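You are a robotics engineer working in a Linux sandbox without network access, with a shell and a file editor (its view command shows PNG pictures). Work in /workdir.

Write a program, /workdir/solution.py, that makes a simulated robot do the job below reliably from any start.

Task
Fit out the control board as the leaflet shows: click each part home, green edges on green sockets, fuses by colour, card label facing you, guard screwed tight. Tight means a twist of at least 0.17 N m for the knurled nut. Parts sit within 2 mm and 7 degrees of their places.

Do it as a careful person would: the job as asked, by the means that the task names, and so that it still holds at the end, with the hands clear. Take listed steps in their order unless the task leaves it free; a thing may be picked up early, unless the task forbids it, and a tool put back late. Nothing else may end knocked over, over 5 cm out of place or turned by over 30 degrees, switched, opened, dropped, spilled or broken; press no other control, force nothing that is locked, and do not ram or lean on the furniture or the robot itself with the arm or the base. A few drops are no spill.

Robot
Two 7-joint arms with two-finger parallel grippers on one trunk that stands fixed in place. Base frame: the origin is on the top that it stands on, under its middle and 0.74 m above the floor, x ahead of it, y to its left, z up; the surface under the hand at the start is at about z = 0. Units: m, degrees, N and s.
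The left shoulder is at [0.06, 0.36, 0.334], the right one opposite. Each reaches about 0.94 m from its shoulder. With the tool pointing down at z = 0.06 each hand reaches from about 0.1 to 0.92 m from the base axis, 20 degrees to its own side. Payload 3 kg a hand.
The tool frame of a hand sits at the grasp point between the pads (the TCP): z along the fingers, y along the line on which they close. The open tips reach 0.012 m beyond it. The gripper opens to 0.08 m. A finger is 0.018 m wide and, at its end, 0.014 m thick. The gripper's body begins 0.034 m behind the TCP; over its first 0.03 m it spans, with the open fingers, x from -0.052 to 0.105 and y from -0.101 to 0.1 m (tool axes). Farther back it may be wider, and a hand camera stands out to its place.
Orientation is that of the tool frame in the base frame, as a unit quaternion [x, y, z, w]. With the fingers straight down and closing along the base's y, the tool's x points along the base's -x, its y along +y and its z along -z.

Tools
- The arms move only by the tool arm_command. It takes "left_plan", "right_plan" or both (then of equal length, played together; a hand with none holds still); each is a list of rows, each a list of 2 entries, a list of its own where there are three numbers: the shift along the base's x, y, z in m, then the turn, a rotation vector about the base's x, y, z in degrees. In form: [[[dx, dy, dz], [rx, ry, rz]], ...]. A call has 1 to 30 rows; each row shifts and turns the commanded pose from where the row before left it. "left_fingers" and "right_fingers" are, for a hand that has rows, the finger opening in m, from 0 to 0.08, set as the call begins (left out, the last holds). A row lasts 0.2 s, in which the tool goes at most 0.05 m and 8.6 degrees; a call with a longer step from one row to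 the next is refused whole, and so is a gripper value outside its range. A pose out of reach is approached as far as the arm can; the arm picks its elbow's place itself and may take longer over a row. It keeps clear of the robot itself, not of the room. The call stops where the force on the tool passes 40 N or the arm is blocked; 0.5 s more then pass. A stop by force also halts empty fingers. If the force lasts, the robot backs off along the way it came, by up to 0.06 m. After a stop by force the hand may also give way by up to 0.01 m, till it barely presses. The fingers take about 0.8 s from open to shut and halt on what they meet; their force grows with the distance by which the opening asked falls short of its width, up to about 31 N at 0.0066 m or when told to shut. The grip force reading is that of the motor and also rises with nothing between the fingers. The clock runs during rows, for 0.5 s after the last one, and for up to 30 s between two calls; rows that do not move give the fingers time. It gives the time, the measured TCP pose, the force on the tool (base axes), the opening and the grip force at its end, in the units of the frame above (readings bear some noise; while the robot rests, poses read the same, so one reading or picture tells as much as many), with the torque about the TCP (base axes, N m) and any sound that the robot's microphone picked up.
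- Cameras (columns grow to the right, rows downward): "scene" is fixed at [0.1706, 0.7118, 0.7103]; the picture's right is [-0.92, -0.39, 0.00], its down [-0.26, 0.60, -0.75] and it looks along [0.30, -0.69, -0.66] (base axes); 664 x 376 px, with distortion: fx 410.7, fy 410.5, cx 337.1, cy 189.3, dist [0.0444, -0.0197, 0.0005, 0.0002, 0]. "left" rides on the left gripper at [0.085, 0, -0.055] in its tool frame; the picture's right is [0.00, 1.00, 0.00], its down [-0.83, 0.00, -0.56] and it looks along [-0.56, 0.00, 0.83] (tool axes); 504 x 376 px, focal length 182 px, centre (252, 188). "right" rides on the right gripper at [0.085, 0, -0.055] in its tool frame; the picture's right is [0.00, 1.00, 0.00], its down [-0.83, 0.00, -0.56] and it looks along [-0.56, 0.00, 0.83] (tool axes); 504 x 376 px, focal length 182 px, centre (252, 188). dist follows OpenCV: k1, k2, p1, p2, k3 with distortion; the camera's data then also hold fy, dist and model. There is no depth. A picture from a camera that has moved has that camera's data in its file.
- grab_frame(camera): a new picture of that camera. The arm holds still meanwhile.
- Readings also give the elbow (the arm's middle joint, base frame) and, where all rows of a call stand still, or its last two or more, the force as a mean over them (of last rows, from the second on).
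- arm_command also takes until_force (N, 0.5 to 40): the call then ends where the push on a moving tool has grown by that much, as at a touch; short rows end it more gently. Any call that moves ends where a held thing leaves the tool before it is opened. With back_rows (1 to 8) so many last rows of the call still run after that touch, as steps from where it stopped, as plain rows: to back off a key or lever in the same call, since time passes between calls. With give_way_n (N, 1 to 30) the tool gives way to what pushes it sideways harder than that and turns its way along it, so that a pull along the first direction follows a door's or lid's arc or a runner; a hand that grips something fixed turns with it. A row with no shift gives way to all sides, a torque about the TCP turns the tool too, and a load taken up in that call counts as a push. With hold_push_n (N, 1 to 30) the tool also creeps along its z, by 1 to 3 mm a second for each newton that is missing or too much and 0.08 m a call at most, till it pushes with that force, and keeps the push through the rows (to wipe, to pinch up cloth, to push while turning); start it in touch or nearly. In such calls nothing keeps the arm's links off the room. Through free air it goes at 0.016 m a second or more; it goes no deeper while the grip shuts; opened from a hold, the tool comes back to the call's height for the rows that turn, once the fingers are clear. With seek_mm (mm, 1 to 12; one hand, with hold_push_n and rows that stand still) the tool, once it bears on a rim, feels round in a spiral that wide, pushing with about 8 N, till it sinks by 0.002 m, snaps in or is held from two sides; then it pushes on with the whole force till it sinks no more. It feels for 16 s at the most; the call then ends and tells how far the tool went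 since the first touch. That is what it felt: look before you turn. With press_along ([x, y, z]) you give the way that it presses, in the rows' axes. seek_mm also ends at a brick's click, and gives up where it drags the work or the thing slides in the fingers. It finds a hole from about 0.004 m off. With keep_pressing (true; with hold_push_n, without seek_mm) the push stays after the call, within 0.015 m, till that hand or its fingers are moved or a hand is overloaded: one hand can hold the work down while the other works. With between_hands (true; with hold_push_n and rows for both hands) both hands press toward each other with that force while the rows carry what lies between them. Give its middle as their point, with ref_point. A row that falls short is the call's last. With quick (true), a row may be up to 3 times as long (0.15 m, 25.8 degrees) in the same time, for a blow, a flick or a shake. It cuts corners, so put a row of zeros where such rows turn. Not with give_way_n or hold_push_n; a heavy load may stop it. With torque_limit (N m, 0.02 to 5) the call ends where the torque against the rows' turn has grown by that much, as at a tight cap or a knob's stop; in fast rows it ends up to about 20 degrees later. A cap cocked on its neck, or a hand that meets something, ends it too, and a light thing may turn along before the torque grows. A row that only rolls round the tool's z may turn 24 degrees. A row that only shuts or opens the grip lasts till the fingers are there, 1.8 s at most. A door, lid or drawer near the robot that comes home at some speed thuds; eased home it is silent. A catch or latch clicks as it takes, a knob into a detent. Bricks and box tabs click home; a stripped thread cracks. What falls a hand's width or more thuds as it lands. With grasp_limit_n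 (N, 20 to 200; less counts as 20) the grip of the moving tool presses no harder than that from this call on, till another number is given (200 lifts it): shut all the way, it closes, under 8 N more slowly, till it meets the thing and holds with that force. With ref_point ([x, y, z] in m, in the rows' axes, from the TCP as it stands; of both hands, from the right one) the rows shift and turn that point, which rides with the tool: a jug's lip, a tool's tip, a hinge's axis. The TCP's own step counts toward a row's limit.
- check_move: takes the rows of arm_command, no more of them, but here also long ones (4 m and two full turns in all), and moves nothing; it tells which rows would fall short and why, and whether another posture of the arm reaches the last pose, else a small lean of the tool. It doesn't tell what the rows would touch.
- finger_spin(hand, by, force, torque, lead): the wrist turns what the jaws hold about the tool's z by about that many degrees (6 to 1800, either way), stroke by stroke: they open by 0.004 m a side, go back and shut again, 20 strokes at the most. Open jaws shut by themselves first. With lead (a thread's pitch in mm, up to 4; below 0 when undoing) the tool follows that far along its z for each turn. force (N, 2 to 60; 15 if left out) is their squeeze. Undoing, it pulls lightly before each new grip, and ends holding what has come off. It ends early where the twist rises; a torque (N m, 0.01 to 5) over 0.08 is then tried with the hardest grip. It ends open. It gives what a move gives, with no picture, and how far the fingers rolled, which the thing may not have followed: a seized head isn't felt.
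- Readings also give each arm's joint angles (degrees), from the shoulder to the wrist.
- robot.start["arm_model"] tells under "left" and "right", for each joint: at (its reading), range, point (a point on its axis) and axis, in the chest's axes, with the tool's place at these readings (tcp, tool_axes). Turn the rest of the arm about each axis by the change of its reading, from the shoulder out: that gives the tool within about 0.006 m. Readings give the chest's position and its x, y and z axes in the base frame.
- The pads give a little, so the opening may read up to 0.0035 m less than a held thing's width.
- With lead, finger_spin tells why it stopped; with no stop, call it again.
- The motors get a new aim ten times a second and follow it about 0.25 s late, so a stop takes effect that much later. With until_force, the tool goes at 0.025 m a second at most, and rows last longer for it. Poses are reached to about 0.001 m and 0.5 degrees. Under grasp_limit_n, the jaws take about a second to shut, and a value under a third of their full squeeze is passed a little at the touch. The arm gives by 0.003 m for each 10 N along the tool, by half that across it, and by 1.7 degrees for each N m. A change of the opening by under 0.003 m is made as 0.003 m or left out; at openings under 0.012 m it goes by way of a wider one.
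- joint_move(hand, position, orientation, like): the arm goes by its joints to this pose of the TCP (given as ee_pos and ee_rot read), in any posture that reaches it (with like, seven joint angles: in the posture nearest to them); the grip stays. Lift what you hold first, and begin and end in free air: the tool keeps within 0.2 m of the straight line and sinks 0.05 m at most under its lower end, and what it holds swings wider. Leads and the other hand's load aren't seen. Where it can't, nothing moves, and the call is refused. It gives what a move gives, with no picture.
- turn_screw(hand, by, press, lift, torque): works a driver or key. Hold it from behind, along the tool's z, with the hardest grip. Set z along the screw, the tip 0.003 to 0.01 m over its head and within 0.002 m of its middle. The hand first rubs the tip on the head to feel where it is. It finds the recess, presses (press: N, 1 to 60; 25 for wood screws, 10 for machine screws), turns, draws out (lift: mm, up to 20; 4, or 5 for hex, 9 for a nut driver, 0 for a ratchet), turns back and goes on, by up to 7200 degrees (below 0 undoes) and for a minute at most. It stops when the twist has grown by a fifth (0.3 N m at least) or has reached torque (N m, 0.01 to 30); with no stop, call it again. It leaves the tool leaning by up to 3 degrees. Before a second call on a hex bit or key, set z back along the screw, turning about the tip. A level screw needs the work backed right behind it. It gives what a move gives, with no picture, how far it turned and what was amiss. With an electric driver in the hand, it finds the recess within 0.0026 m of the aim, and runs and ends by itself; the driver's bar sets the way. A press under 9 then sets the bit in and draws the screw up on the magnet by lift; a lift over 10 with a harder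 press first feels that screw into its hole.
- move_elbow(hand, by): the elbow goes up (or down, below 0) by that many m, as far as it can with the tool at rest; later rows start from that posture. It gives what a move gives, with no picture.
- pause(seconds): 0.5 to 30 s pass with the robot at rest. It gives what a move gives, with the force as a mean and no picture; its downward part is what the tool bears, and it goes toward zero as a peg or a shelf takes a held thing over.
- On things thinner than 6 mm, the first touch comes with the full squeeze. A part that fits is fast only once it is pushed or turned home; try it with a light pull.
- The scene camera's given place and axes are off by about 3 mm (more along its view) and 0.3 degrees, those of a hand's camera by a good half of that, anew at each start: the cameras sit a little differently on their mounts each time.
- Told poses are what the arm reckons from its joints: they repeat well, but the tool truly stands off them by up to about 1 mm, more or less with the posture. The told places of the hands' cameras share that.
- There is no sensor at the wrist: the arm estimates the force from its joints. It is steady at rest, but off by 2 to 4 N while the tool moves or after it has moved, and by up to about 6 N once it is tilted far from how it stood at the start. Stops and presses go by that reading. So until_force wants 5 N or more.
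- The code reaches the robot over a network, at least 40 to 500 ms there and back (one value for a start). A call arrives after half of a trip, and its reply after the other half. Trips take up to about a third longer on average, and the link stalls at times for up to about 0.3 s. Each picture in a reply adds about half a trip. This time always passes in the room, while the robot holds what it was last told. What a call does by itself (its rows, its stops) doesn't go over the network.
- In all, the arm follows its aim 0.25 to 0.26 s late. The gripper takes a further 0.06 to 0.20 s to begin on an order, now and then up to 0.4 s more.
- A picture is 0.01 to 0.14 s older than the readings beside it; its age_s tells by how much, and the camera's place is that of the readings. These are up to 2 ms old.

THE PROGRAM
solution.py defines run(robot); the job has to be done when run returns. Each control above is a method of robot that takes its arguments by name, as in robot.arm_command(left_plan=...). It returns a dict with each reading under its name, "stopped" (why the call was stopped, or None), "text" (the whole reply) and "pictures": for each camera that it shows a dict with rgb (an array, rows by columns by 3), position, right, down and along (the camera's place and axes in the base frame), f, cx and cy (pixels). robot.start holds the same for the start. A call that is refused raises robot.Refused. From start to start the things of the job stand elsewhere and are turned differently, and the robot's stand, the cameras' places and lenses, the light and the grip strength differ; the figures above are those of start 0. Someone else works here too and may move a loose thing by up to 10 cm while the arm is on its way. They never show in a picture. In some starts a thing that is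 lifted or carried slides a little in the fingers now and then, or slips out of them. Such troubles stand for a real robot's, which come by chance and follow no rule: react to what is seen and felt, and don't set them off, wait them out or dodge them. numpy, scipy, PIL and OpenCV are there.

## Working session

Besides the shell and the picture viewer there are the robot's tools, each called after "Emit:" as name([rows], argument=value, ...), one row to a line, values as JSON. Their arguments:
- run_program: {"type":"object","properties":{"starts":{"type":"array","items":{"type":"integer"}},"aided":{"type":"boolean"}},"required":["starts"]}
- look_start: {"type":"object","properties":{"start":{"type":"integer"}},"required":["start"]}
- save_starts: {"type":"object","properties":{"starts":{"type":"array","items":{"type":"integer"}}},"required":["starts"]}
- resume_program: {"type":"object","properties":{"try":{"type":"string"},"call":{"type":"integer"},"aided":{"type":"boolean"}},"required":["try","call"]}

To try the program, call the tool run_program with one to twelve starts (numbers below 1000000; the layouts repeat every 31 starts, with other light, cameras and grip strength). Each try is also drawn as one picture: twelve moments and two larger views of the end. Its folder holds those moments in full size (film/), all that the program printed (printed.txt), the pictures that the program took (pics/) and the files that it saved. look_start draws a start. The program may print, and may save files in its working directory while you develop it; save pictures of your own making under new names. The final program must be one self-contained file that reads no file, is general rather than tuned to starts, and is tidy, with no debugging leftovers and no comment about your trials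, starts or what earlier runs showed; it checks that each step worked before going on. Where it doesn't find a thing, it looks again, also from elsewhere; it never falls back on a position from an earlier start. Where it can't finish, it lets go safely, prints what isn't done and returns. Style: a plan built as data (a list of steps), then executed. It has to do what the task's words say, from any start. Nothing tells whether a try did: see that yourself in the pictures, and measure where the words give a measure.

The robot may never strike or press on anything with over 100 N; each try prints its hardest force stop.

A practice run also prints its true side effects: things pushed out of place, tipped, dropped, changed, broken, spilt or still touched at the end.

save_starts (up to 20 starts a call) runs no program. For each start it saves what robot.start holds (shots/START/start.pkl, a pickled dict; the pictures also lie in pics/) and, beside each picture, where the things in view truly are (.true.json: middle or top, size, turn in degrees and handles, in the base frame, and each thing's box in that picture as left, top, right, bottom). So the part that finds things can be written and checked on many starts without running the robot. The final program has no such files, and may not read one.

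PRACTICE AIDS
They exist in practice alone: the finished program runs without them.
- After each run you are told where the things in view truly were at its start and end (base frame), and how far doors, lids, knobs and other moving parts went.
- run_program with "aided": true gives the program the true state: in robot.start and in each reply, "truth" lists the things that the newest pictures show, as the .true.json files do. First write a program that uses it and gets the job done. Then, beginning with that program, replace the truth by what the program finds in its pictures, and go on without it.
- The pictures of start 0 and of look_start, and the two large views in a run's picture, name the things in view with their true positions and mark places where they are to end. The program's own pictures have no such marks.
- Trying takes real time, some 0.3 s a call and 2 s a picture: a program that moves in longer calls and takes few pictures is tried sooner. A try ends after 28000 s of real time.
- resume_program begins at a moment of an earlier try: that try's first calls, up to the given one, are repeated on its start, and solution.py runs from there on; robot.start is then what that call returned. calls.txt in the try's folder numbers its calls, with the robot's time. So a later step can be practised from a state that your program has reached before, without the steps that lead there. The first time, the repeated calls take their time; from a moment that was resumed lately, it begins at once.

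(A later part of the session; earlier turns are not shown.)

```bash
cd /workdir; cat src/f_table.py src/h_planning.py
```

```text
# ---------------------------------------------------------------- what is on the table

TABLE_TOP = [block(400, 0, 2000, 4000, -100, 0)]
UNSEEN = [block(400, -1120, 1600, 1000, 0, 280), block(400, 1200, 1600, 1000, 0, 280)]
BEFORE_LOOKING = [block(750, 0, 400, 1400, 0, 265), block(1180, 0, 1000, 4000, 0, 1000), block(400, 0, 2000, 4000, 0, 120)]


def clutter_blocks(views, plan, unexplained, tile=20):
    """Blocks round the other things on the table, as high as the pictures allow them to be."""
    points = plan.point_at(pixel_grid(plan), 0)
    opinions = [((grown(coloured(view) | (view.seen[..., 0] < -0.55), 1) * 2 - 1) * view.clear).astype(np.float32)
                for view in views]
    heights = np.zeros(unexplained.shape)
    for z in np.arange(0.01, 0.16, 0.015):
        votes = np.array([sampled(opinion, view.project(points + z * Z)) for view, opinion in zip(views, opinions)])
        heights[unexplained & (votes.min(0) > -0.5) & ((votes > 0.5).sum(0) > 1)] = z
    blocks = []
    for row, column in itertools.product(*[range(0, size, tile) for size in heights.shape]):
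        part = np.s_[row:row + tile, column:column + tile]
        solid = points[part][heights[part] > 0] / MM
        if len(solid) > 8:
            middle, span = (solid.min(0) + solid.max(0)) / 2, np.ptp(solid, axis=0) + 4
            blocks.append(block(*middle[:2], *span[:2], 0, heights[part].max() / MM + 12))
    return blocks


class Table:
    """What is known of the things on the table."""

    def __init__(self):
        self.leaflet = self.board = self.rack = None
        self.loose, self.seated, self.clutter = [], [], BEFORE_LOOKING
        self.foreign = {}           # for each kind, the clutter that was there while no part of the kind was missing

    def things(self, without=None):
        known = (self.leaflet, self.board, self.rack, *self.seated, *self.loose)
        return [thing for thing in known if thing and thing is not without]

    def blocks(self, without=None):
        near = [b for thing in self.things(without) for b in thing.blocks]
        return MAST_BLOCKS + BASE_BLOCKS + UNSEEN + self.clutter + near

    def context(self, without=None):
        return joined(*[thing.mesh for thing in self.things(without) if thing.kind is not LEAFLET])

    def prepare(self, view, without=None):
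        """Gives the view its contrast against the bare table and against the known things on it."""
        view.seen, view.clear = contrast(view, STAND_MESH + self.leaflet.mesh)
        discount(view, self.context(without))
        return view

    def gap(self, spot, *things):
        """How far the spot is from the things, seen from above."""
        return gap_to(spot * [1, 1, 0], [b for thing in things if thing for b in thing.blocks])

    def is_at_place(self, thing, step):
        return norm(thing.pose.p - self.board.pose @ step.seat.p) < step.rim + 3 * MM

    def steadied(self, views, thing, without=None):
        """The thing; or if it is close enough to the board or the rack for that, the thing as it may lean there."""
        if thing and self.gap(thing.middle, self.board, self.rack) < 0.014:
            return lying_or_leaning(views, thing, self.context(without))
        return thing

    def survey(self, views, wanted):
        """Finds the board, the leaflet, the rack and the wanted parts, and takes all else for clutter."""
        self.rack, self.loose = None, []
        self.leaflet = Thing(LEAFLET, find_leaflet(views, self.context()))
        plan = plan_view([self.prepare(view) for view in views])
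        odd = coloured(plan) & plan.clear
        self.board = self.board or believed(find_large(views, plan, BOARD, 8))
        if not self.board:
            return
        aside = covered(plan, self.board.mesh, 2)
        plan.clear &= ~aside
        if GUARD in wanted and (guard := believed(find_large(views, plan, GUARD, 6))):
            self.loose.append(self.steadied(best_views(views, guard.middle, 3), guard))
            aside |= covered(plan, guard.mesh, 2)
        aside |= grown(cv2.morphologyEx((odd & ~aside).astype(np.uint8), cv2.MORPH_OPEN, np.ones((26, 3), np.uint8)), 10)
        plan.clear &= ~aside
        self.rack = believed(find_large(views, plan, RACK, 6))
        plan = plan_view([self.prepare(view) for view in views])
        plan.clear &= ~aside
        if CARD in wanted:
            self.keep(self.find_card(views, plan), wanted)
        if wanted[0] is NUT:
            self.keep(self.search_studs(views), wanted)
        if kinds := [kind for kind in SMALL_KINDS if kind in wanted]:
            self.keep(self.recognise(views, kinds, small_spots(plan, coloured(plan) & plan.clear)), wanted)
        if not any(thing.kind is wanted[0] for thing in self.loose):
            self.keep(self.search_strays(views, wanted[0]), wanted)
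        known = covered(plan, self.context(), 8)
        wall = placed([block(640, 0, 1000, 4000, 0, 1000)], Pose(self.leaflet.pose.p))
        clutter = clutter_blocks(views, plan, grown(odd & ~known, 4) & ~known)
        self.foreign.update({kind: clutter for kind in wanted if not self.missing(kind, wanted)})
        self.clutter = clutter + wall

    def missing(self, kind, wanted):
        return wanted.count(kind) - sum(thing.kind is kind for thing in self.loose)

    def keep(self, things, wanted):
        """Takes the surest of the things for the wanted parts."""
        for thing in sorted(filter(believed, things), key=lambda thing: -thing.share):
            foreign = thing.share < 0.6 and gap_to(thing.middle, self.foreign.get(thing.kind, [])) <= 0
            known = any(norm(thing.middle - other.middle) < 0.01 for other in self.loose + self.seated)
            if self.missing(thing.kind, wanted) and not (foreign or known):
                self.loose.append(thing)

    def recognise(self, views, kinds, spots):
        for spot in spots:
            near, level = best_views(views, spot, 4), RACK_FLOOR * MM * (self.gap(spot, self.rack) == 0)
            yield self.steadied(near, recognised(near, kinds, spot, level, self.context()))

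    def find_card(self, views, plan):
        """The card, standing in the rack, or else whatever on the table might be it."""
        if self.rack and believed(card := card_in_rack(views, self.rack)):
            return [card]
        striking = (abs(plan.seen[..., 0]) > 0.35) & plan.clear & ~grown(coloured(plan), 4)
        return self.recognise(views, [CARD], small_spots(plan, striking))

    def search_studs(self, views):
        """What might be a nut that has been left on a stud."""
        for y in (-POST_Y, POST_Y):
            guess = Thing(NUT, self.board.pose @ at(0, y, STUD_TOP - 2))
            near = best_views(views, guess.middle, 4)
            found = refined(near, guess, (1, 1, 3, 1), context=self.context())
            if colours_agree(near, found):
                yield found

    def search_strays(self, views, kind):
        """What might be a part of the kind that has fallen onto or against other things."""
        places = np.array(list(itertools.product(np.arange(0.04, 0.6, 0.004), np.arange(-0.5, 0.5, 0.004), [0.0])))
        supports = [b for thing in self.things(self.leaflet) for b in thing.blocks]
        places = places[clearances(np.c_[places, 0 * places[:, 0]][:, None], supports, 0.05) < 0.04]
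        for spot in stray_spots([self.prepare(view) for view in views], kind, places, 3):
            near = best_views(views, spot, 5)
            found = found_tumbled(near, kind, spot, self.context())
            if found and colours_agree(near, found):
                yield found

    def free_spots(self, origin, count):
        """Places on the bare table with room for a part and the fingers round it, the handiest first."""
        spots = np.array(list(itertools.product(np.arange(0.16, 0.50, 0.02), np.arange(-0.42, 0.43, 0.02), [0.0])))
        spots = spots[clearances(np.c_[spots, np.full(len(spots), 0.042)][:, None], self.blocks()) > 0]
        kept = []
        for spot in sorted(spots, key=lambda spot: norm(spot - (0.34, 0, 0)) + 0.3 * norm(spot - origin)):
            if len(kept) < count and all(norm(spot - other) > 0.07 for other in kept):
                kept.append(spot)
        return kept


def believed(thing):
    """The thing, if its model explains enough of the edges round it. The board and the rack bear much else."""
    return thing if thing and thing.share > (0.15 if thing.kind in (BOARD, RACK) else 0.35) else None


# ---------------------------------------------------------------- choosing how to handle a part

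HOVER = 0.06            # how far the hand stands back from a part to look at it
LIFT = 0.017            # the straight lift that frees a part from its slot
AWKWARD = 450           # the effort above which a part had better be moved to another spot first
NEVER = float('inf')


@dataclass(eq=False)
class Way:
    """How a loose part gets into a hand that can put it in its place, or first to a handier spot."""
    cost: float
    thing: Thing
    hand: str
    grasp: Grasp
    meeting: Pose = None        # the part's pose when it is passed on
    second: Grasp = None        # how the other hand then takes it
    aside: Pose = None          # the part's pose when it is put down again
    in_place: bool = False      # a nut that is on its stud already


def cheapest(ways, count):
    return sorted((way for way in ways if way.cost < NEVER), key=lambda way: way.cost)[:count]


def approach(tool):
    """The poses at which a hand looks at a part, takes it and lifts it free."""
    return [tool.backed(HOVER), tool.backed(HOVER / 2), tool, tool.raised(LIFT), tool.backed(HOVER).raised(LIFT)]


def rough_grasps(thing):
    """Grasps with level jaws, from every side and leaning either way, good enough to move the thing to another spot."""
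    corners, R = thing.pose @ thing.kind.corners, thing.pose.R
    level = R[:, np.argmin(abs(R[2]))]
    turns = [Rz(yaw + heading(level[:, None])) for yaw in ROUND]
    widths = np.array([np.ptp(corners @ turn[:, 1]) for turn in turns])
    leans = [(tilt, 0) for tilt in (0, 15, 30, 48, -15, -20)] + [(48, 3 if thing.kind is NUT else 7)]
    for (turn, width), (tilt, short) in itertools.product(zip(turns, widths), leans):
        if width < 0.06:
            across = corners @ turn[:, 1]
            middle = thing.middle + turn @ (short * MM, across.min() + width / 2 - thing.middle @ turn[:, 1], 0)
            tool = Pose(middle, turn @ Ry(tilt) @ DOWN).backed(7 * MM)
            hand = carried(hand_balls(30), [tool])[0]
            tool = tool.raised(max(0, corners[:, 2].min() - (hand[:, 2] - hand[:, 3]).min()))
            on_pins = 900 * (turn[:, 1] @ R[:, 2]) ** 4 * (thing.kind in (DRIVER, MODULE, BLUE_FUSE, YELLOW_FUSE))
            cost = 3 * abs(tilt) + 20 * short + 15 * (width - widths.min()) / MM + on_pins
            yield Grasp(thing.pose.inverse() @ tool, width, cost, width - widths.min())


@functools.lru_cache(maxsize=None)
def can_pass(first, second):
    """Whether one hand can come up and take a part in the second grasp while the other holds it in the first."""
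    coming = carried(hand_balls(round((second.width + SPARE) / MM)), [second.pose.backed(d) for d in (0, 0.01, 0.03)])
    return clearances(coming, placed(hand_blocks(first.width + SPARE / 2), first.pose)).min() > -0.003


@functools.lru_cache(maxsize=None)
def meetings(hand, first, second):
    """The part's poses at which both arms are at ease passing it on, the easiest first."""
    a, b = first.pose.R[:, 2], second.pose.R[:, 2]
    across = unit(b - a) * SIDES[hand]
    ahead = unit(np.cross(across, 0.01 * second.pose.R[:, 0] - a - b))
    between = Pose(second.pose.p, np.array([ahead, across, np.cross(ahead, across)]).T).inverse()
    rolls = (0, -20, -40) if a @ b > -0.7 else (0, -90, 90, 180)
    found = []
    for x, y, z, yaw, roll in itertools.product((0.28, 0.36, 0.44), np.arange(-0.24, 0.25, 0.08), (0.13, 0.2),
                                                (-30, 0, 30), rolls):
        pose = Pose((x, y, z), Rz(yaw) @ Ry(roll)) @ between
        both = [postures(hand, pose @ first.pose), postures(OTHER[hand], pose @ second.pose)]
        if all(map(len, both)):
            found.append((sum(strain(options).min() for options in both) + 500 * (z - 0.13), pose))
    return sorted(found, key=lambda item: item[0])


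class Planner:
    """Chooses hands, grasps and meeting places from what is known of the table."""

    def __init__(self, table):
        self.table = table
        self.barred = []            # (hand, pose) that the arm turned out not to reach
        self.known = {}

    def effort(self, hand, poses, opening, without=None):
        """How awkward it is for the hand to go through the poses; NEVER if it can't."""
        if any(side == hand and norm(bar.p - pose.p) < 0.02 and norm(turn_between(bar.R, pose.R)) < 10
               for side, bar in self.barred for pose in poses):
            return NEVER
        blocks, balls = self.table.blocks(without), carried(hand_balls(round(opening / MM)), poses)
        gap = clearances(balls, blocks).min()
        if gap < 0 or clearances(balls, TABLE_TOP).min() < -0.5 * MM:
            return NEVER
        chain = easy_chain(hand, poses)
        arm_gap = -1 if chain is None else arm_gaps(hand, chain, blocks + TABLE_TOP).min()
        if arm_gap < -0.01:
            return NEVER
        behind = max(0.08 - links(hand, chain[0])[1][0], 0)
        return strain(chain).max() + 1e4 * (max(0.012 - gap, 0) + max(0.015 - arm_gap, 0) + behind / 2)

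    def eased(self, thing, grasp):
        """The grasp, raised by a little if the fingertips need it to clear what the thing lies on."""
        tool = thing.pose @ grasp.pose
        if tool.R[2, 2] > -0.65 or abs(tool.R[2, 1]) > 0.45:
            return None
        rises = [tool.raised(rise) for rise in np.arange(0, 3.1, 0.5) * MM]
        balls = carried(np.vstack([hand_balls(round(width / MM)) for width in (grasp.width - grasp.slack, grasp.width + SPARE)]), rises)
        free = np.flatnonzero(clearances(balls, self.table.blocks(thing) + TABLE_TOP) > 0)
        return replace(grasp, pose=thing.pose.inverse() @ rises[free[0]], cost=grasp.cost + 10 * free[0]) if len(free) else None

    def taking(self, hand, thing, grasp):
        return grasp.cost + self.effort(hand, approach(thing.pose @ grasp.pose), grasp.width + SPARE, thing)

    def seating(self, hand, grip, width, step):
        """(effort, seat): the best turn with which the part fits its place, when it is at grip in the hand."""
        if step.kind is NUT:
            effort, start, _ = self.stroke(hand, step)
            return effort, step.seat @ Pose(R=Rz(heading(self.table.board.pose.R.T @ start @ grip.R)))
        found = []
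        for yaw in step.kind.yaws:
            seat = step.seat @ Pose(R=Rz(yaw))
            home = self.table.board.pose @ seat @ grip.inverse()
            key = (hand, step.name, *np.round(home.R.ravel() * 20))
                self.known[key] = self.effort(hand, [home.raised(step.rim + 0.02), home.raised(0.003)], width + SPARE / 2)
            found.append((self.known[key], seat))
        return min(found, key=lambda item: item[0])

    def fitting(self, hand, grasp, step):
        return self.seating(hand, grasp.pose.inverse(), grasp.width, step)[0]

    def stroke(self, hand, step):
        """(effort, the tool's axes at the start, degrees) of the best clockwise stroke that the hand can make on a nut."""
        if (hand, step.name) not in self.known:
            grasp = NUT.fitting[0]
            tools = [(self.table.board.pose @ step.seat @ grasp.pose).turned(Rz(-yaw)) for yaw in ROUND]
            efforts = [self.effort(hand, [tool.raised(step.rim + 0.02), tool], grasp.width + SPARE) for tool in tools]
            rolls = [easiest(postures(hand, tool))[6] if effort < NEVER else 0 for tool, effort in zip(tools, efforts)]
            found = []
            for first, count in itertools.product(range(len(ROUND)), (4, 8, 12, 16)):
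                passed = np.arange(first, first + count + 1) % len(ROUND)
                wraps = abs(np.diff(np.take(rolls, passed))).max() > 60
                effort = NEVER if wraps else np.take(efforts, passed).max() + 2400 / count - 150
                found.append((effort, tools[first].R, count * ROUND[1]))
            self.known[hand, step.name] = min(found, key=lambda item: item[0])
        return self.known[hand, step.name]

    def meeting(self, hand, first, second):
        """(effort, the part's pose) of the best place to pass it on; over the bare table if that is as easy."""
        key = (hand, first, second)
            best = (NEVER, None)
            for least, pose in meetings(hand, first, second):
                if least > best[0]:
                    break
                over_board = (abs(self.table.board.pose.inverse() @ pose.p - (-0.03, 0, 0))[:2] < (0.11, 0.15)).all()
                effort = 120 * over_board + 500 * (pose.p[2] - 0.13) + sum(
                    self.effort(side, [(pose @ g.pose).backed(HOVER), pose @ g.pose], g.width + SPARE)
                    for side, g in ((hand, first), (OTHER[hand], second)))
                best = min(best, (effort, pose), key=lambda item: item[0])
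            self.known[key] = best

    def direct_ways(self, thing, step):
        """The ways in which one hand takes the thing and seats it, or passes it to the other hand for that."""
        kind = thing.kind
        for grasp in kind.fitting + kind.passing:
            eased = self.eased(thing, grasp)
            for hand in SIDES if eased else ():
                cost = self.taking(hand, thing, eased)
                if cost < NEVER and grasp in kind.fitting:
                    yield Way(cost + self.fitting(hand, grasp, step), thing, hand, eased)
                for second in kind.fitting if cost < NEVER and grasp in kind.passing else ():
                    if can_pass(grasp, second) and (onward := self.fitting(OTHER[hand], second, step)) < NEVER:
                        effort, pose = self.meeting(hand, grasp, second)
                        yield Way(cost + second.cost + 0.5 * effort + onward, thing, hand, eased, pose, second)

    def way_on_stud(self, nut, step):
        hand, grasp = min(SIDES, key=lambda hand: self.stroke(hand, step)[0]), NUT.fitting[0]
        tool = Pose(nut.pose @ grasp.pose.p, self.stroke(hand, step)[1])
        return Way(0, nut, hand, replace(grasp, pose=nut.pose.inverse() @ tool), in_place=True)

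    def free_poses(self, thing, count):
        """Poses on the bare table in which the thing lies the same way up as it does now, with room round it."""
        poses = [thing.kind.lying(Rz(yaw) @ thing.kind.settled(thing.pose.R), spot)
                 for spot in self.table.free_spots(thing.middle, count) for yaw in range(0, 360, 30)]
        gaps = clearances(carried(balls_in(thing.kind.blocks), poses), self.table.blocks(thing))
        return [pose for pose, gap in zip(poses, gaps) if gap >= min(gaps.max(), 0.012)]

    def putting(self, hand, pose, grasp):
        return self.effort(hand, approach((pose @ grasp.pose).raised(0.004)), grasp.width + SPARE)

    def spare_pose(self, arm):
        """Where the arm best puts down a load that it can't seat."""
        grasp = Grasp(arm.load.pose.inverse(), arm.grasp.width)
        poses = self.free_poses(Thing(arm.load.kind, Pose(arm.pose.p, arm.restful)), 8)
        return min(poses, key=lambda pose: self.putting(arm.hand, pose, grasp) + 300 * norm(pose.p - (0.34, 0, 0)))

    def moves(self, thing):
        """The ways in which a hand moves the thing to a free spot."""
        eased = list(filter(None, (self.eased(thing, grasp) for grasp in rough_grasps(thing))))
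        first = [way for hand in SIDES
                 for way in cheapest([Way(self.taking(hand, thing, grasp), thing, hand, grasp) for grasp in eased], 3)]
        return [replace(way, cost=way.cost + self.putting(way.hand, pose, way.grasp), aside=pose)
                for pose in self.free_poses(thing, 8) for way in first]

    def detours(self, thing, step):
        """The ways in which a hand moves the thing to a spot from which there is a direct way."""
        onward = {}
        for way in cheapest(self.moves(thing), 150):
            key = tuple(way.aside.p) if thing.kind is NUT else way.aside
            if key not in onward:
                onward[key] = min((w.cost for w in self.direct_ways(Thing(thing.kind, way.aside), step)), default=NEVER)
            yield replace(way, cost=way.cost + onward[key] + 150)

    def best_way(self, step):
        """The easiest way to get a loose part of the step's kind to its place, or else to clear its neighbour away."""
        things = [thing for thing in self.table.loose if thing.kind is step.kind]
        for thing in things:
            if step.kind is NUT and self.table.is_at_place(thing, step):
                return self.way_on_stud(thing, step)
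        ways = cheapest([way for thing in things for way in self.direct_ways(thing, step)], 1)
        if not ways or (ways[0].cost > AWKWARD and step.kind is not CARD):
            for thing in [way.thing for way in ways] or things:
                ways += cheapest(self.detours(thing, step), 1)
        if not ways:
            neighbours = [other for other in self.table.loose if other.kind is not CARD and other not in things
                          and any(self.table.gap(thing.middle, other) < 0.03 for thing in things)]
            ways = [way for other in neighbours for way in self.moves(other)]
        return next(iter(cheapest(ways, 1)), None)

    def bar(self, hand, pose):
        self.barred.append((hand, pose))
        self.known.clear()
```

```bash
cd /workdir; cat src/g_arms.py
```

```text
# ---------------------------------------------------------------- the arms' reach

SIDES = {'left': 1, 'right': -1}
OTHER = {'left': 'right', 'right': 'left'}
SENSES = {'left': np.array([-1, 1, -1, 1, -1, 1, -1.0]), 'right': np.ones(7)}
LIMITS = np.array([[-164, 164], [-99, 99], [-164, 164], [6, 174], [-164, 164], [-33, 179], [-209, 119.0]])
UPPER_ARM, FOREARM, WRIST = np.array([[0.0825, 0, 0.316], [-0.0825, 0, 0.384], [-0.088, 0, 0.207]])


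def shoulder(hand):
    return np.array([0.06, 0.36 * SIDES[hand], 0.334])


def rest_pose(hand):
    return Pose((0.24, 0.71 * SIDES[hand], 0.33), Rz(60 * SIDES[hand]) @ DOWN)


def postures(hand, pose):
    """The joint angles with which the arm reaches the pose, for every degree of the last joint."""
    q7 = np.arange(*LIMITS[6]) * SENSES[hand][6]
    R6 = pose.R @ Rz(-q7)
    reach = pose.p - R6 @ WRIST - shoulder(hand)
    a, b = norm(UPPER_ARM), norm(FOREARM)
    bend = ((reach ** 2).sum(1) - a * a - b * b) / (2 * a * b)
    q4 = np.degrees(np.arccos(bend.clip(-1, 1)) + np.arcsin(UPPER_ARM[0] / a) - np.arcsin(FOREARM[0] / b))
    in4, in6 = FOREARM + Ry(-q4) @ UPPER_ARM, np.einsum('nji,nj->ni', R6, reach)
    sine = -in6[:, 1] / in4[:, 0]
    real = (abs(bend) < 1) & (abs(sine) < 1)
    q4, q7, R6, in4, in6, roll = q4[real], q7[real], R6[real], in4[real], in6[real], np.degrees(np.arcsin(sine[real]))
    found = []
    for q5 in (roll, np.copysign(180, roll) - roll):
        q6 = np.degrees(np.arctan2(in4[:, 0] * np.cos(np.radians(q5)), in4[:, 2]) - np.arctan2(in6[:, 0], in6[:, 2]))
        q6 = (q6 + 107) % 360 - 107
        R3 = R6 @ Ry(-q6) @ Rz(-q5) @ Ry(-q4)
        for s in (1, -1):
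            q1, q3 = np.degrees(np.arctan2(s * R3[:, [1, 2], [2, 1]], s * R3[:, [0, 2], [2, 0]] * [1, -1])).T
            found.append(np.stack([q1, s * np.degrees(np.arccos(R3[:, 2, 2].clip(-1, 1))), q3, q4, q5, q6, q7], 1))
    found = np.vstack(found) * SENSES[hand]
    return found[((found > LIMITS[:, 0]) & (found < LIMITS[:, 1])).all(1)]


def strain(q):
    """How far postures are from an easy one, with the elbow up and every joint well inside its range."""
    spare = np.minimum(q - LIMITS[:, 0], LIMITS[:, 1] - q)
    cramped = np.maximum([15, 15, 15, 12, 30, 55, 25] - spare, 0) ** 2 @ [1, 1, 1, 2, 0.3, 0.15, 0.4]
    return cramped + q ** 2 @ [0.002, 0.002, 0.01, 0, 0.006, 0, 0]


def easiest(found, near=None):
    """The easiest of the postures, or the one that the arm slips into from near."""
    return found[np.argmin(strain(found) + (0 if near is None else 0.3 * ((found - near) ** 2).sum(1)))]


def easy_chain(hand, poses):
    """The postures in which the arm goes through a few poses that lie close together; None if it can't."""
    options = []
    for pose in poses:
        options.append(postures(hand, pose))
        if not len(options[-1]):
            return None
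    hardest = max(map(easiest, options), key=strain)
    chain = np.array([easiest(found, hardest) for found in options])
    return chain if np.ptp(chain[:, 3:], axis=0).max() < 45 else None


def links(hand, q):
    """The elbow, the wrist, the flange and the tool's pose in a posture."""
    q = q * SENSES[hand]
    R3 = Rz(q[0]) @ Ry(q[1]) @ Rz(q[2])
    R6 = R3 @ Ry(q[3]) @ Rz(q[4]) @ Ry(q[5])
    elbow = shoulder(hand) + R3 @ UPPER_ARM
    wrist = elbow + R3 @ Ry(q[3]) @ FOREARM
    return elbow, wrist, wrist + R6[:, 0] * WRIST[0], Pose(wrist + R6 @ WRIST, R6 @ Rz(q[6]))


def tool_at(hand, q):
    return links(hand, q)[3]


def arm_balls(hand, q):
    """Balls round the wrist and the forearm."""
    elbow, wrist, flange, _ = links(hand, q)
    return np.c_[np.vstack([flange, np.linspace(wrist, elbow, 6)]), np.full(7, 0.068)]


def arm_gaps(hand, chain, blocks):
    """How far the wrist and the forearm stay from the blocks, and from the other arm's shoulder, in each posture."""
    other = block(*shoulder(OTHER[hand])[:2] / MM, 0, 0, 290, 660, 168)
    return clearances(np.array([arm_balls(hand, q) for q in chain]), blocks + [other])


@functools.lru_cache(maxsize=None)
def hand_balls(millimetres):
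    """The hand at that opening, with a margin that is slight round the fingers."""
    return balls_in(hand_blocks(millimetres * MM)) * [1, 1, 1, 1.2]


def line(start, goal, step=0.04, turn_step=8.0):
    """The poses after start on the straight way to goal, no more than a row apart."""
    shift, turn = goal.p - start.p, turn_between(start.R, goal.R)
    count = int(np.ceil(max(norm(shift) / step, norm(turn) / turn_step, 1e-6)))
    return [Pose(start.p + s * shift, turn_by(s * turn) @ start.R) for s in np.arange(1, count + 1) / count]


def joint_line(first, last, step):
    """The postures after first on the joints' straight way to last, no more than a step apart."""
    count = int(abs(last - first).max() // step) + 1
    return first + np.arange(1, count + 1)[:, None] / count * (last - first)


def stations(hand, first, last, count=80):
    """Postures to go by: both ends lifted and drawn clear in several ways, and others scattered between those."""
    lifted = []
    for q in (first, last):
        tool = tool_at(hand, q)
        x, y, _ = tool.p - shoulder(hand)
        lifted.append([np.degrees(np.arctan2(y, x)) * SENSES[hand][0], -20, 0, 140, 0, 60, q[6]])
        shifts = [Z * rise for rise in (0.04, 0.09, 0.16, 0.26)] + [(X + Z / 2) * ahead for ahead in (0.05, 0.12, 0.2)]
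        for pose in [tool.backed(0.07), *map(tool.shifted, shifts)]:
            if len(found := postures(hand, pose)):
                lifted.append(easiest(found, q))
    chance = np.random.default_rng(0)
    a, b = chance.choice(lifted, (2, count))
    scattered = a + chance.random(a.shape) * (b - a) + chance.normal(0, 10, a.shape)
    return np.vstack([lifted, scattered.clip(LIMITS[:, 0] + 8, LIMITS[:, 1] - 8)])


def shortest(hand, nodes, clear):
    """The postures on the shortest clear way from the first node to the second; none if there is no way."""
    points = np.array([tool_at(hand, q).p for q in nodes])
    lengths = abs(nodes[:, None] - nodes).max(2) + 300 * np.linalg.norm(points[:, None] - points, axis=2) + 30
    lengths[:, 2:] += 0.1 * strain(nodes[2:])
    queue, reached = [(0, 0, [0])], set()
    while queue:
        _, cost, way = heapq.heappop(queue)
        here = way[-1]
        if here in reached or (here and not all(clear(joint_line(*nodes[way[-2:]], step)).all() for step in (15, 2.5))):
            continue
        if here == 1:
            return list(nodes[way[1:]])
        reached.add(here)
        for node, length in enumerate(lengths[here]):
            heapq.heappush(queue, (cost + length + lengths[node, 1] * (node != 1), cost + length, way + [node]))
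    return []


def route(hand, first, last, balls, blocks):
    """The postures by which the hand, its load and the forearm get clear from first to last."""
    ends = [tool_at(hand, q) for q in (first, last)]
    room, arm_room = clearances(carried(balls, ends), blocks), arm_gaps(hand, [first, last], blocks).min()

    def clear(chain):
        poses = [tool_at(hand, q) for q in chain]
        off = np.array([[norm(pose.p - end.p) + 0.04 * norm(pose.R - end.R) for end in ends] for pose in poses])
        needed = np.minimum((room + 0.15 * off).min(1) - 0.003, margin)
        return (clearances(carried(balls, poses), blocks) > needed) & (
            arm_gaps(hand, chain, blocks) > min(arm_room, margin / 2) - 0.005)

    between = stations(hand, first, last)
    for margin in (0.022, 0.011, 0.006):
        if way := shortest(hand, np.vstack([first, last, between[clear(between)]]), clear):
            return way
    return []


# ---------------------------------------------------------------- driving the arms

class Setback(Exception):
    """A step did not go as planned."""


class Lost(Setback):
    """A part is not where it was taken to be."""


class Unreachable(Setback):
    """An arm finds no way to a pose."""


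def rows_through(start, poses):
    return [[(b.p - a.p).tolist(), turn_between(a.R, b.R).tolist()] for a, b in zip([start] + poses, poses)]


STILL = [[0.0, 0.0, 0.0], [0.0, 0.0, 0.0]]
SPARE = 0.012           # how much wider than a part the jaws open


class Arm:
    """One arm with its hand camera. load is what it holds, with its pose in the tool frame."""

    def __init__(self, robot, readings, hand):
        self.robot, self.readings, self.hand = robot, readings, hand
        self.load = self.grasp = self.restful = None
        self.clicked = False
        self.mount, self.white = np.zeros(3), np.full(3, 128.0)

    def read(self, name):
        return np.array(self.readings[f'{self.hand}_{name}'], float)

    @property
    def pose(self):
        return Pose(self.read('ee_pos'), Rotation.from_quat(self.read('ee_rot')).as_matrix())

    @property
    def opening(self):
        return float(self.read('opening'))

    @property
    def joints(self):
        return self.read('joint angles')

    @property
    def held(self):
        """The load as it now stands in the base frame."""
        return Thing(self.load.kind, self.pose @ self.load.pose)

    @property
    def force(self):
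        return self.read('contact_force')

    def is_at(self, pose, within=0.004):
        return norm(self.pose.p - pose.p) < within and norm(turn_between(self.pose.R, pose.R)) < 2.5

    def balls(self):
        balls = hand_balls(round(self.opening / MM))
        return np.vstack([balls, balls_in(self.load.blocks)]) if self.load else balls

    def blocks(self):
        """The hand, its load and the forearm as an obstacle."""
        hand = hand_blocks(self.opening) + (self.load.blocks if self.load else [])
        return placed(hand, self.pose) + [Block(Pose(ball[:3]), np.array([0, 0, 0.05]), 0.055)
                                          for ball in arm_balls(self.hand, self.joints)]

    def note(self, reply):
        """Takes in a move's reply and tells why it was stopped, if it was. Raises Lost if the load is gone."""
        self.readings.update(reply)
        self.clicked |= bool(re.search(r'^heard.*(snap|click)', reply['text'], re.MULTILINE))
        if self.load and ('left the tool' in (reply['stopped'] or '') or self.opening < 0.5 * MM):
            name, self.load = self.load.kind.name, None
            raise Lost(f'the {name} slipped out of the {self.hand} hand')
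        return reply['stopped']

    def play(self, rows, fingers=None, **options):
        if fingers is not None:
            options[self.hand + '_fingers'] = float(np.clip(fingers, 0, 0.08))
        for first in range(0, len(rows), 30):
            if stopped := self.note(self.robot.arm_command(**{self.hand + '_plan': rows[first:first + 30]}, **options)):
                return stopped
        return None

    def swing(self, posture):
        """Goes to the posture in stretches short enough to keep to the joints' straight way."""
        for q in joint_line(self.joints, posture, 75):
            tool = tool_at(self.hand, q)
            try:
                stopped = self.note(self.robot.joint_move(
                    hand=self.hand, position=tool.p.tolist(), like=q.tolist(),
                    orientation=Rotation.from_matrix(tool.R).as_quat().tolist()))
            except self.robot.Refused:
                poses = [self.pose] + [tool_at(self.hand, step) for step in joint_line(self.joints, q, 10)]
                stopped = self.follow([pose for a, b in zip(poses, poses[1:]) for pose in line(a, b)])
            if stopped or not self.is_at(tool, 0.01):
                return stopped or 'it fell short'
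        return None

    def can_follow(self, poses):
        try:
            reply = self.robot.check_move(**{self.hand + '_plan': rows_through(self.pose, list(poses))})
        except self.robot.Refused:
            return False
        return not reply.get(f'{self.hand} hand would fall short')

    def follow(self, path, fingers=None, **options):
        return self.play(rows_through(self.pose, path), fingers, **options)

    def move_to(self, goal, step=0.02, **options):
        return self.follow(line(self.pose, goal, step), **options)

    def shift(self, vector, step=0.01, **options):
        """Shifts the commanded pose, which under load lies beyond the measured one."""
        return self.move_to(self.pose.shifted(vector), step, **options)

    def feel_to(self, goal):
        """Moves slowly toward the goal and tells whether it met something."""
        return bool(self.move_to(goal, 0.002, until_force=6))

    def bear_down(self, force, **options):
        self.play([STILL] * 3, hold_push_n=force, press_along=[0, 0, -1], **options)

    def roll(self, degrees, sink=0.0, **options):
        """Turns the hand counterclockwise about the vertical through its TCP."""
        count = int(abs(degrees) // 23) + 1
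        return self.play([[[0, 0, -sink / count], [0, 0, degrees / count]]] * count, **options)

    def rolled_from(self, tool):
        """How far the hand has turned clockwise from that pose."""
        return (heading(tool.R) - heading(self.pose.R) + 30) % 360 - 30

    def set_fingers(self, opening):
        self.play([STILL], opening)

    def pinch(self, grasp):
        """Shuts the jaws and tells whether they hold something as wide as the grasp has it; if not, they open again."""
        self.set_fingers(0)
        if max(grasp.width - grasp.slack - 3.5 * MM, 0.5 * MM) < self.opening < grasp.width + 3 * MM:
            return True
        self.set_fingers(grasp.width + SPARE)
        return False

    def hold(self, kind, grasp, restful):
        """Notes what the hand now holds and how, and an attitude in which that can be put down."""
        self.load, self.grasp, self.restful = Thing(kind, grasp.pose.inverse()), grasp, restful

    def inspect_load(self, view, context=NOTHING):
        """Finds out from the hand's own picture how the load now sits between the pads."""
        seen = refined_in_hand(view, Thing(self.load.kind, self.grasp.pose.inverse()), context)
        if seen.share > 0.1:
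            self.load = seen

    def release(self, by):
        self.load = None
        self.set_fingers(max(self.grasp.width + by, 0.014))

    def picture(self):
        return self.robot.grab_frame(camera=self.hand)['pictures'][self.hand]

    def look(self):
        return hand_view(self.picture(), self.opening, self.mount, self.white)
```

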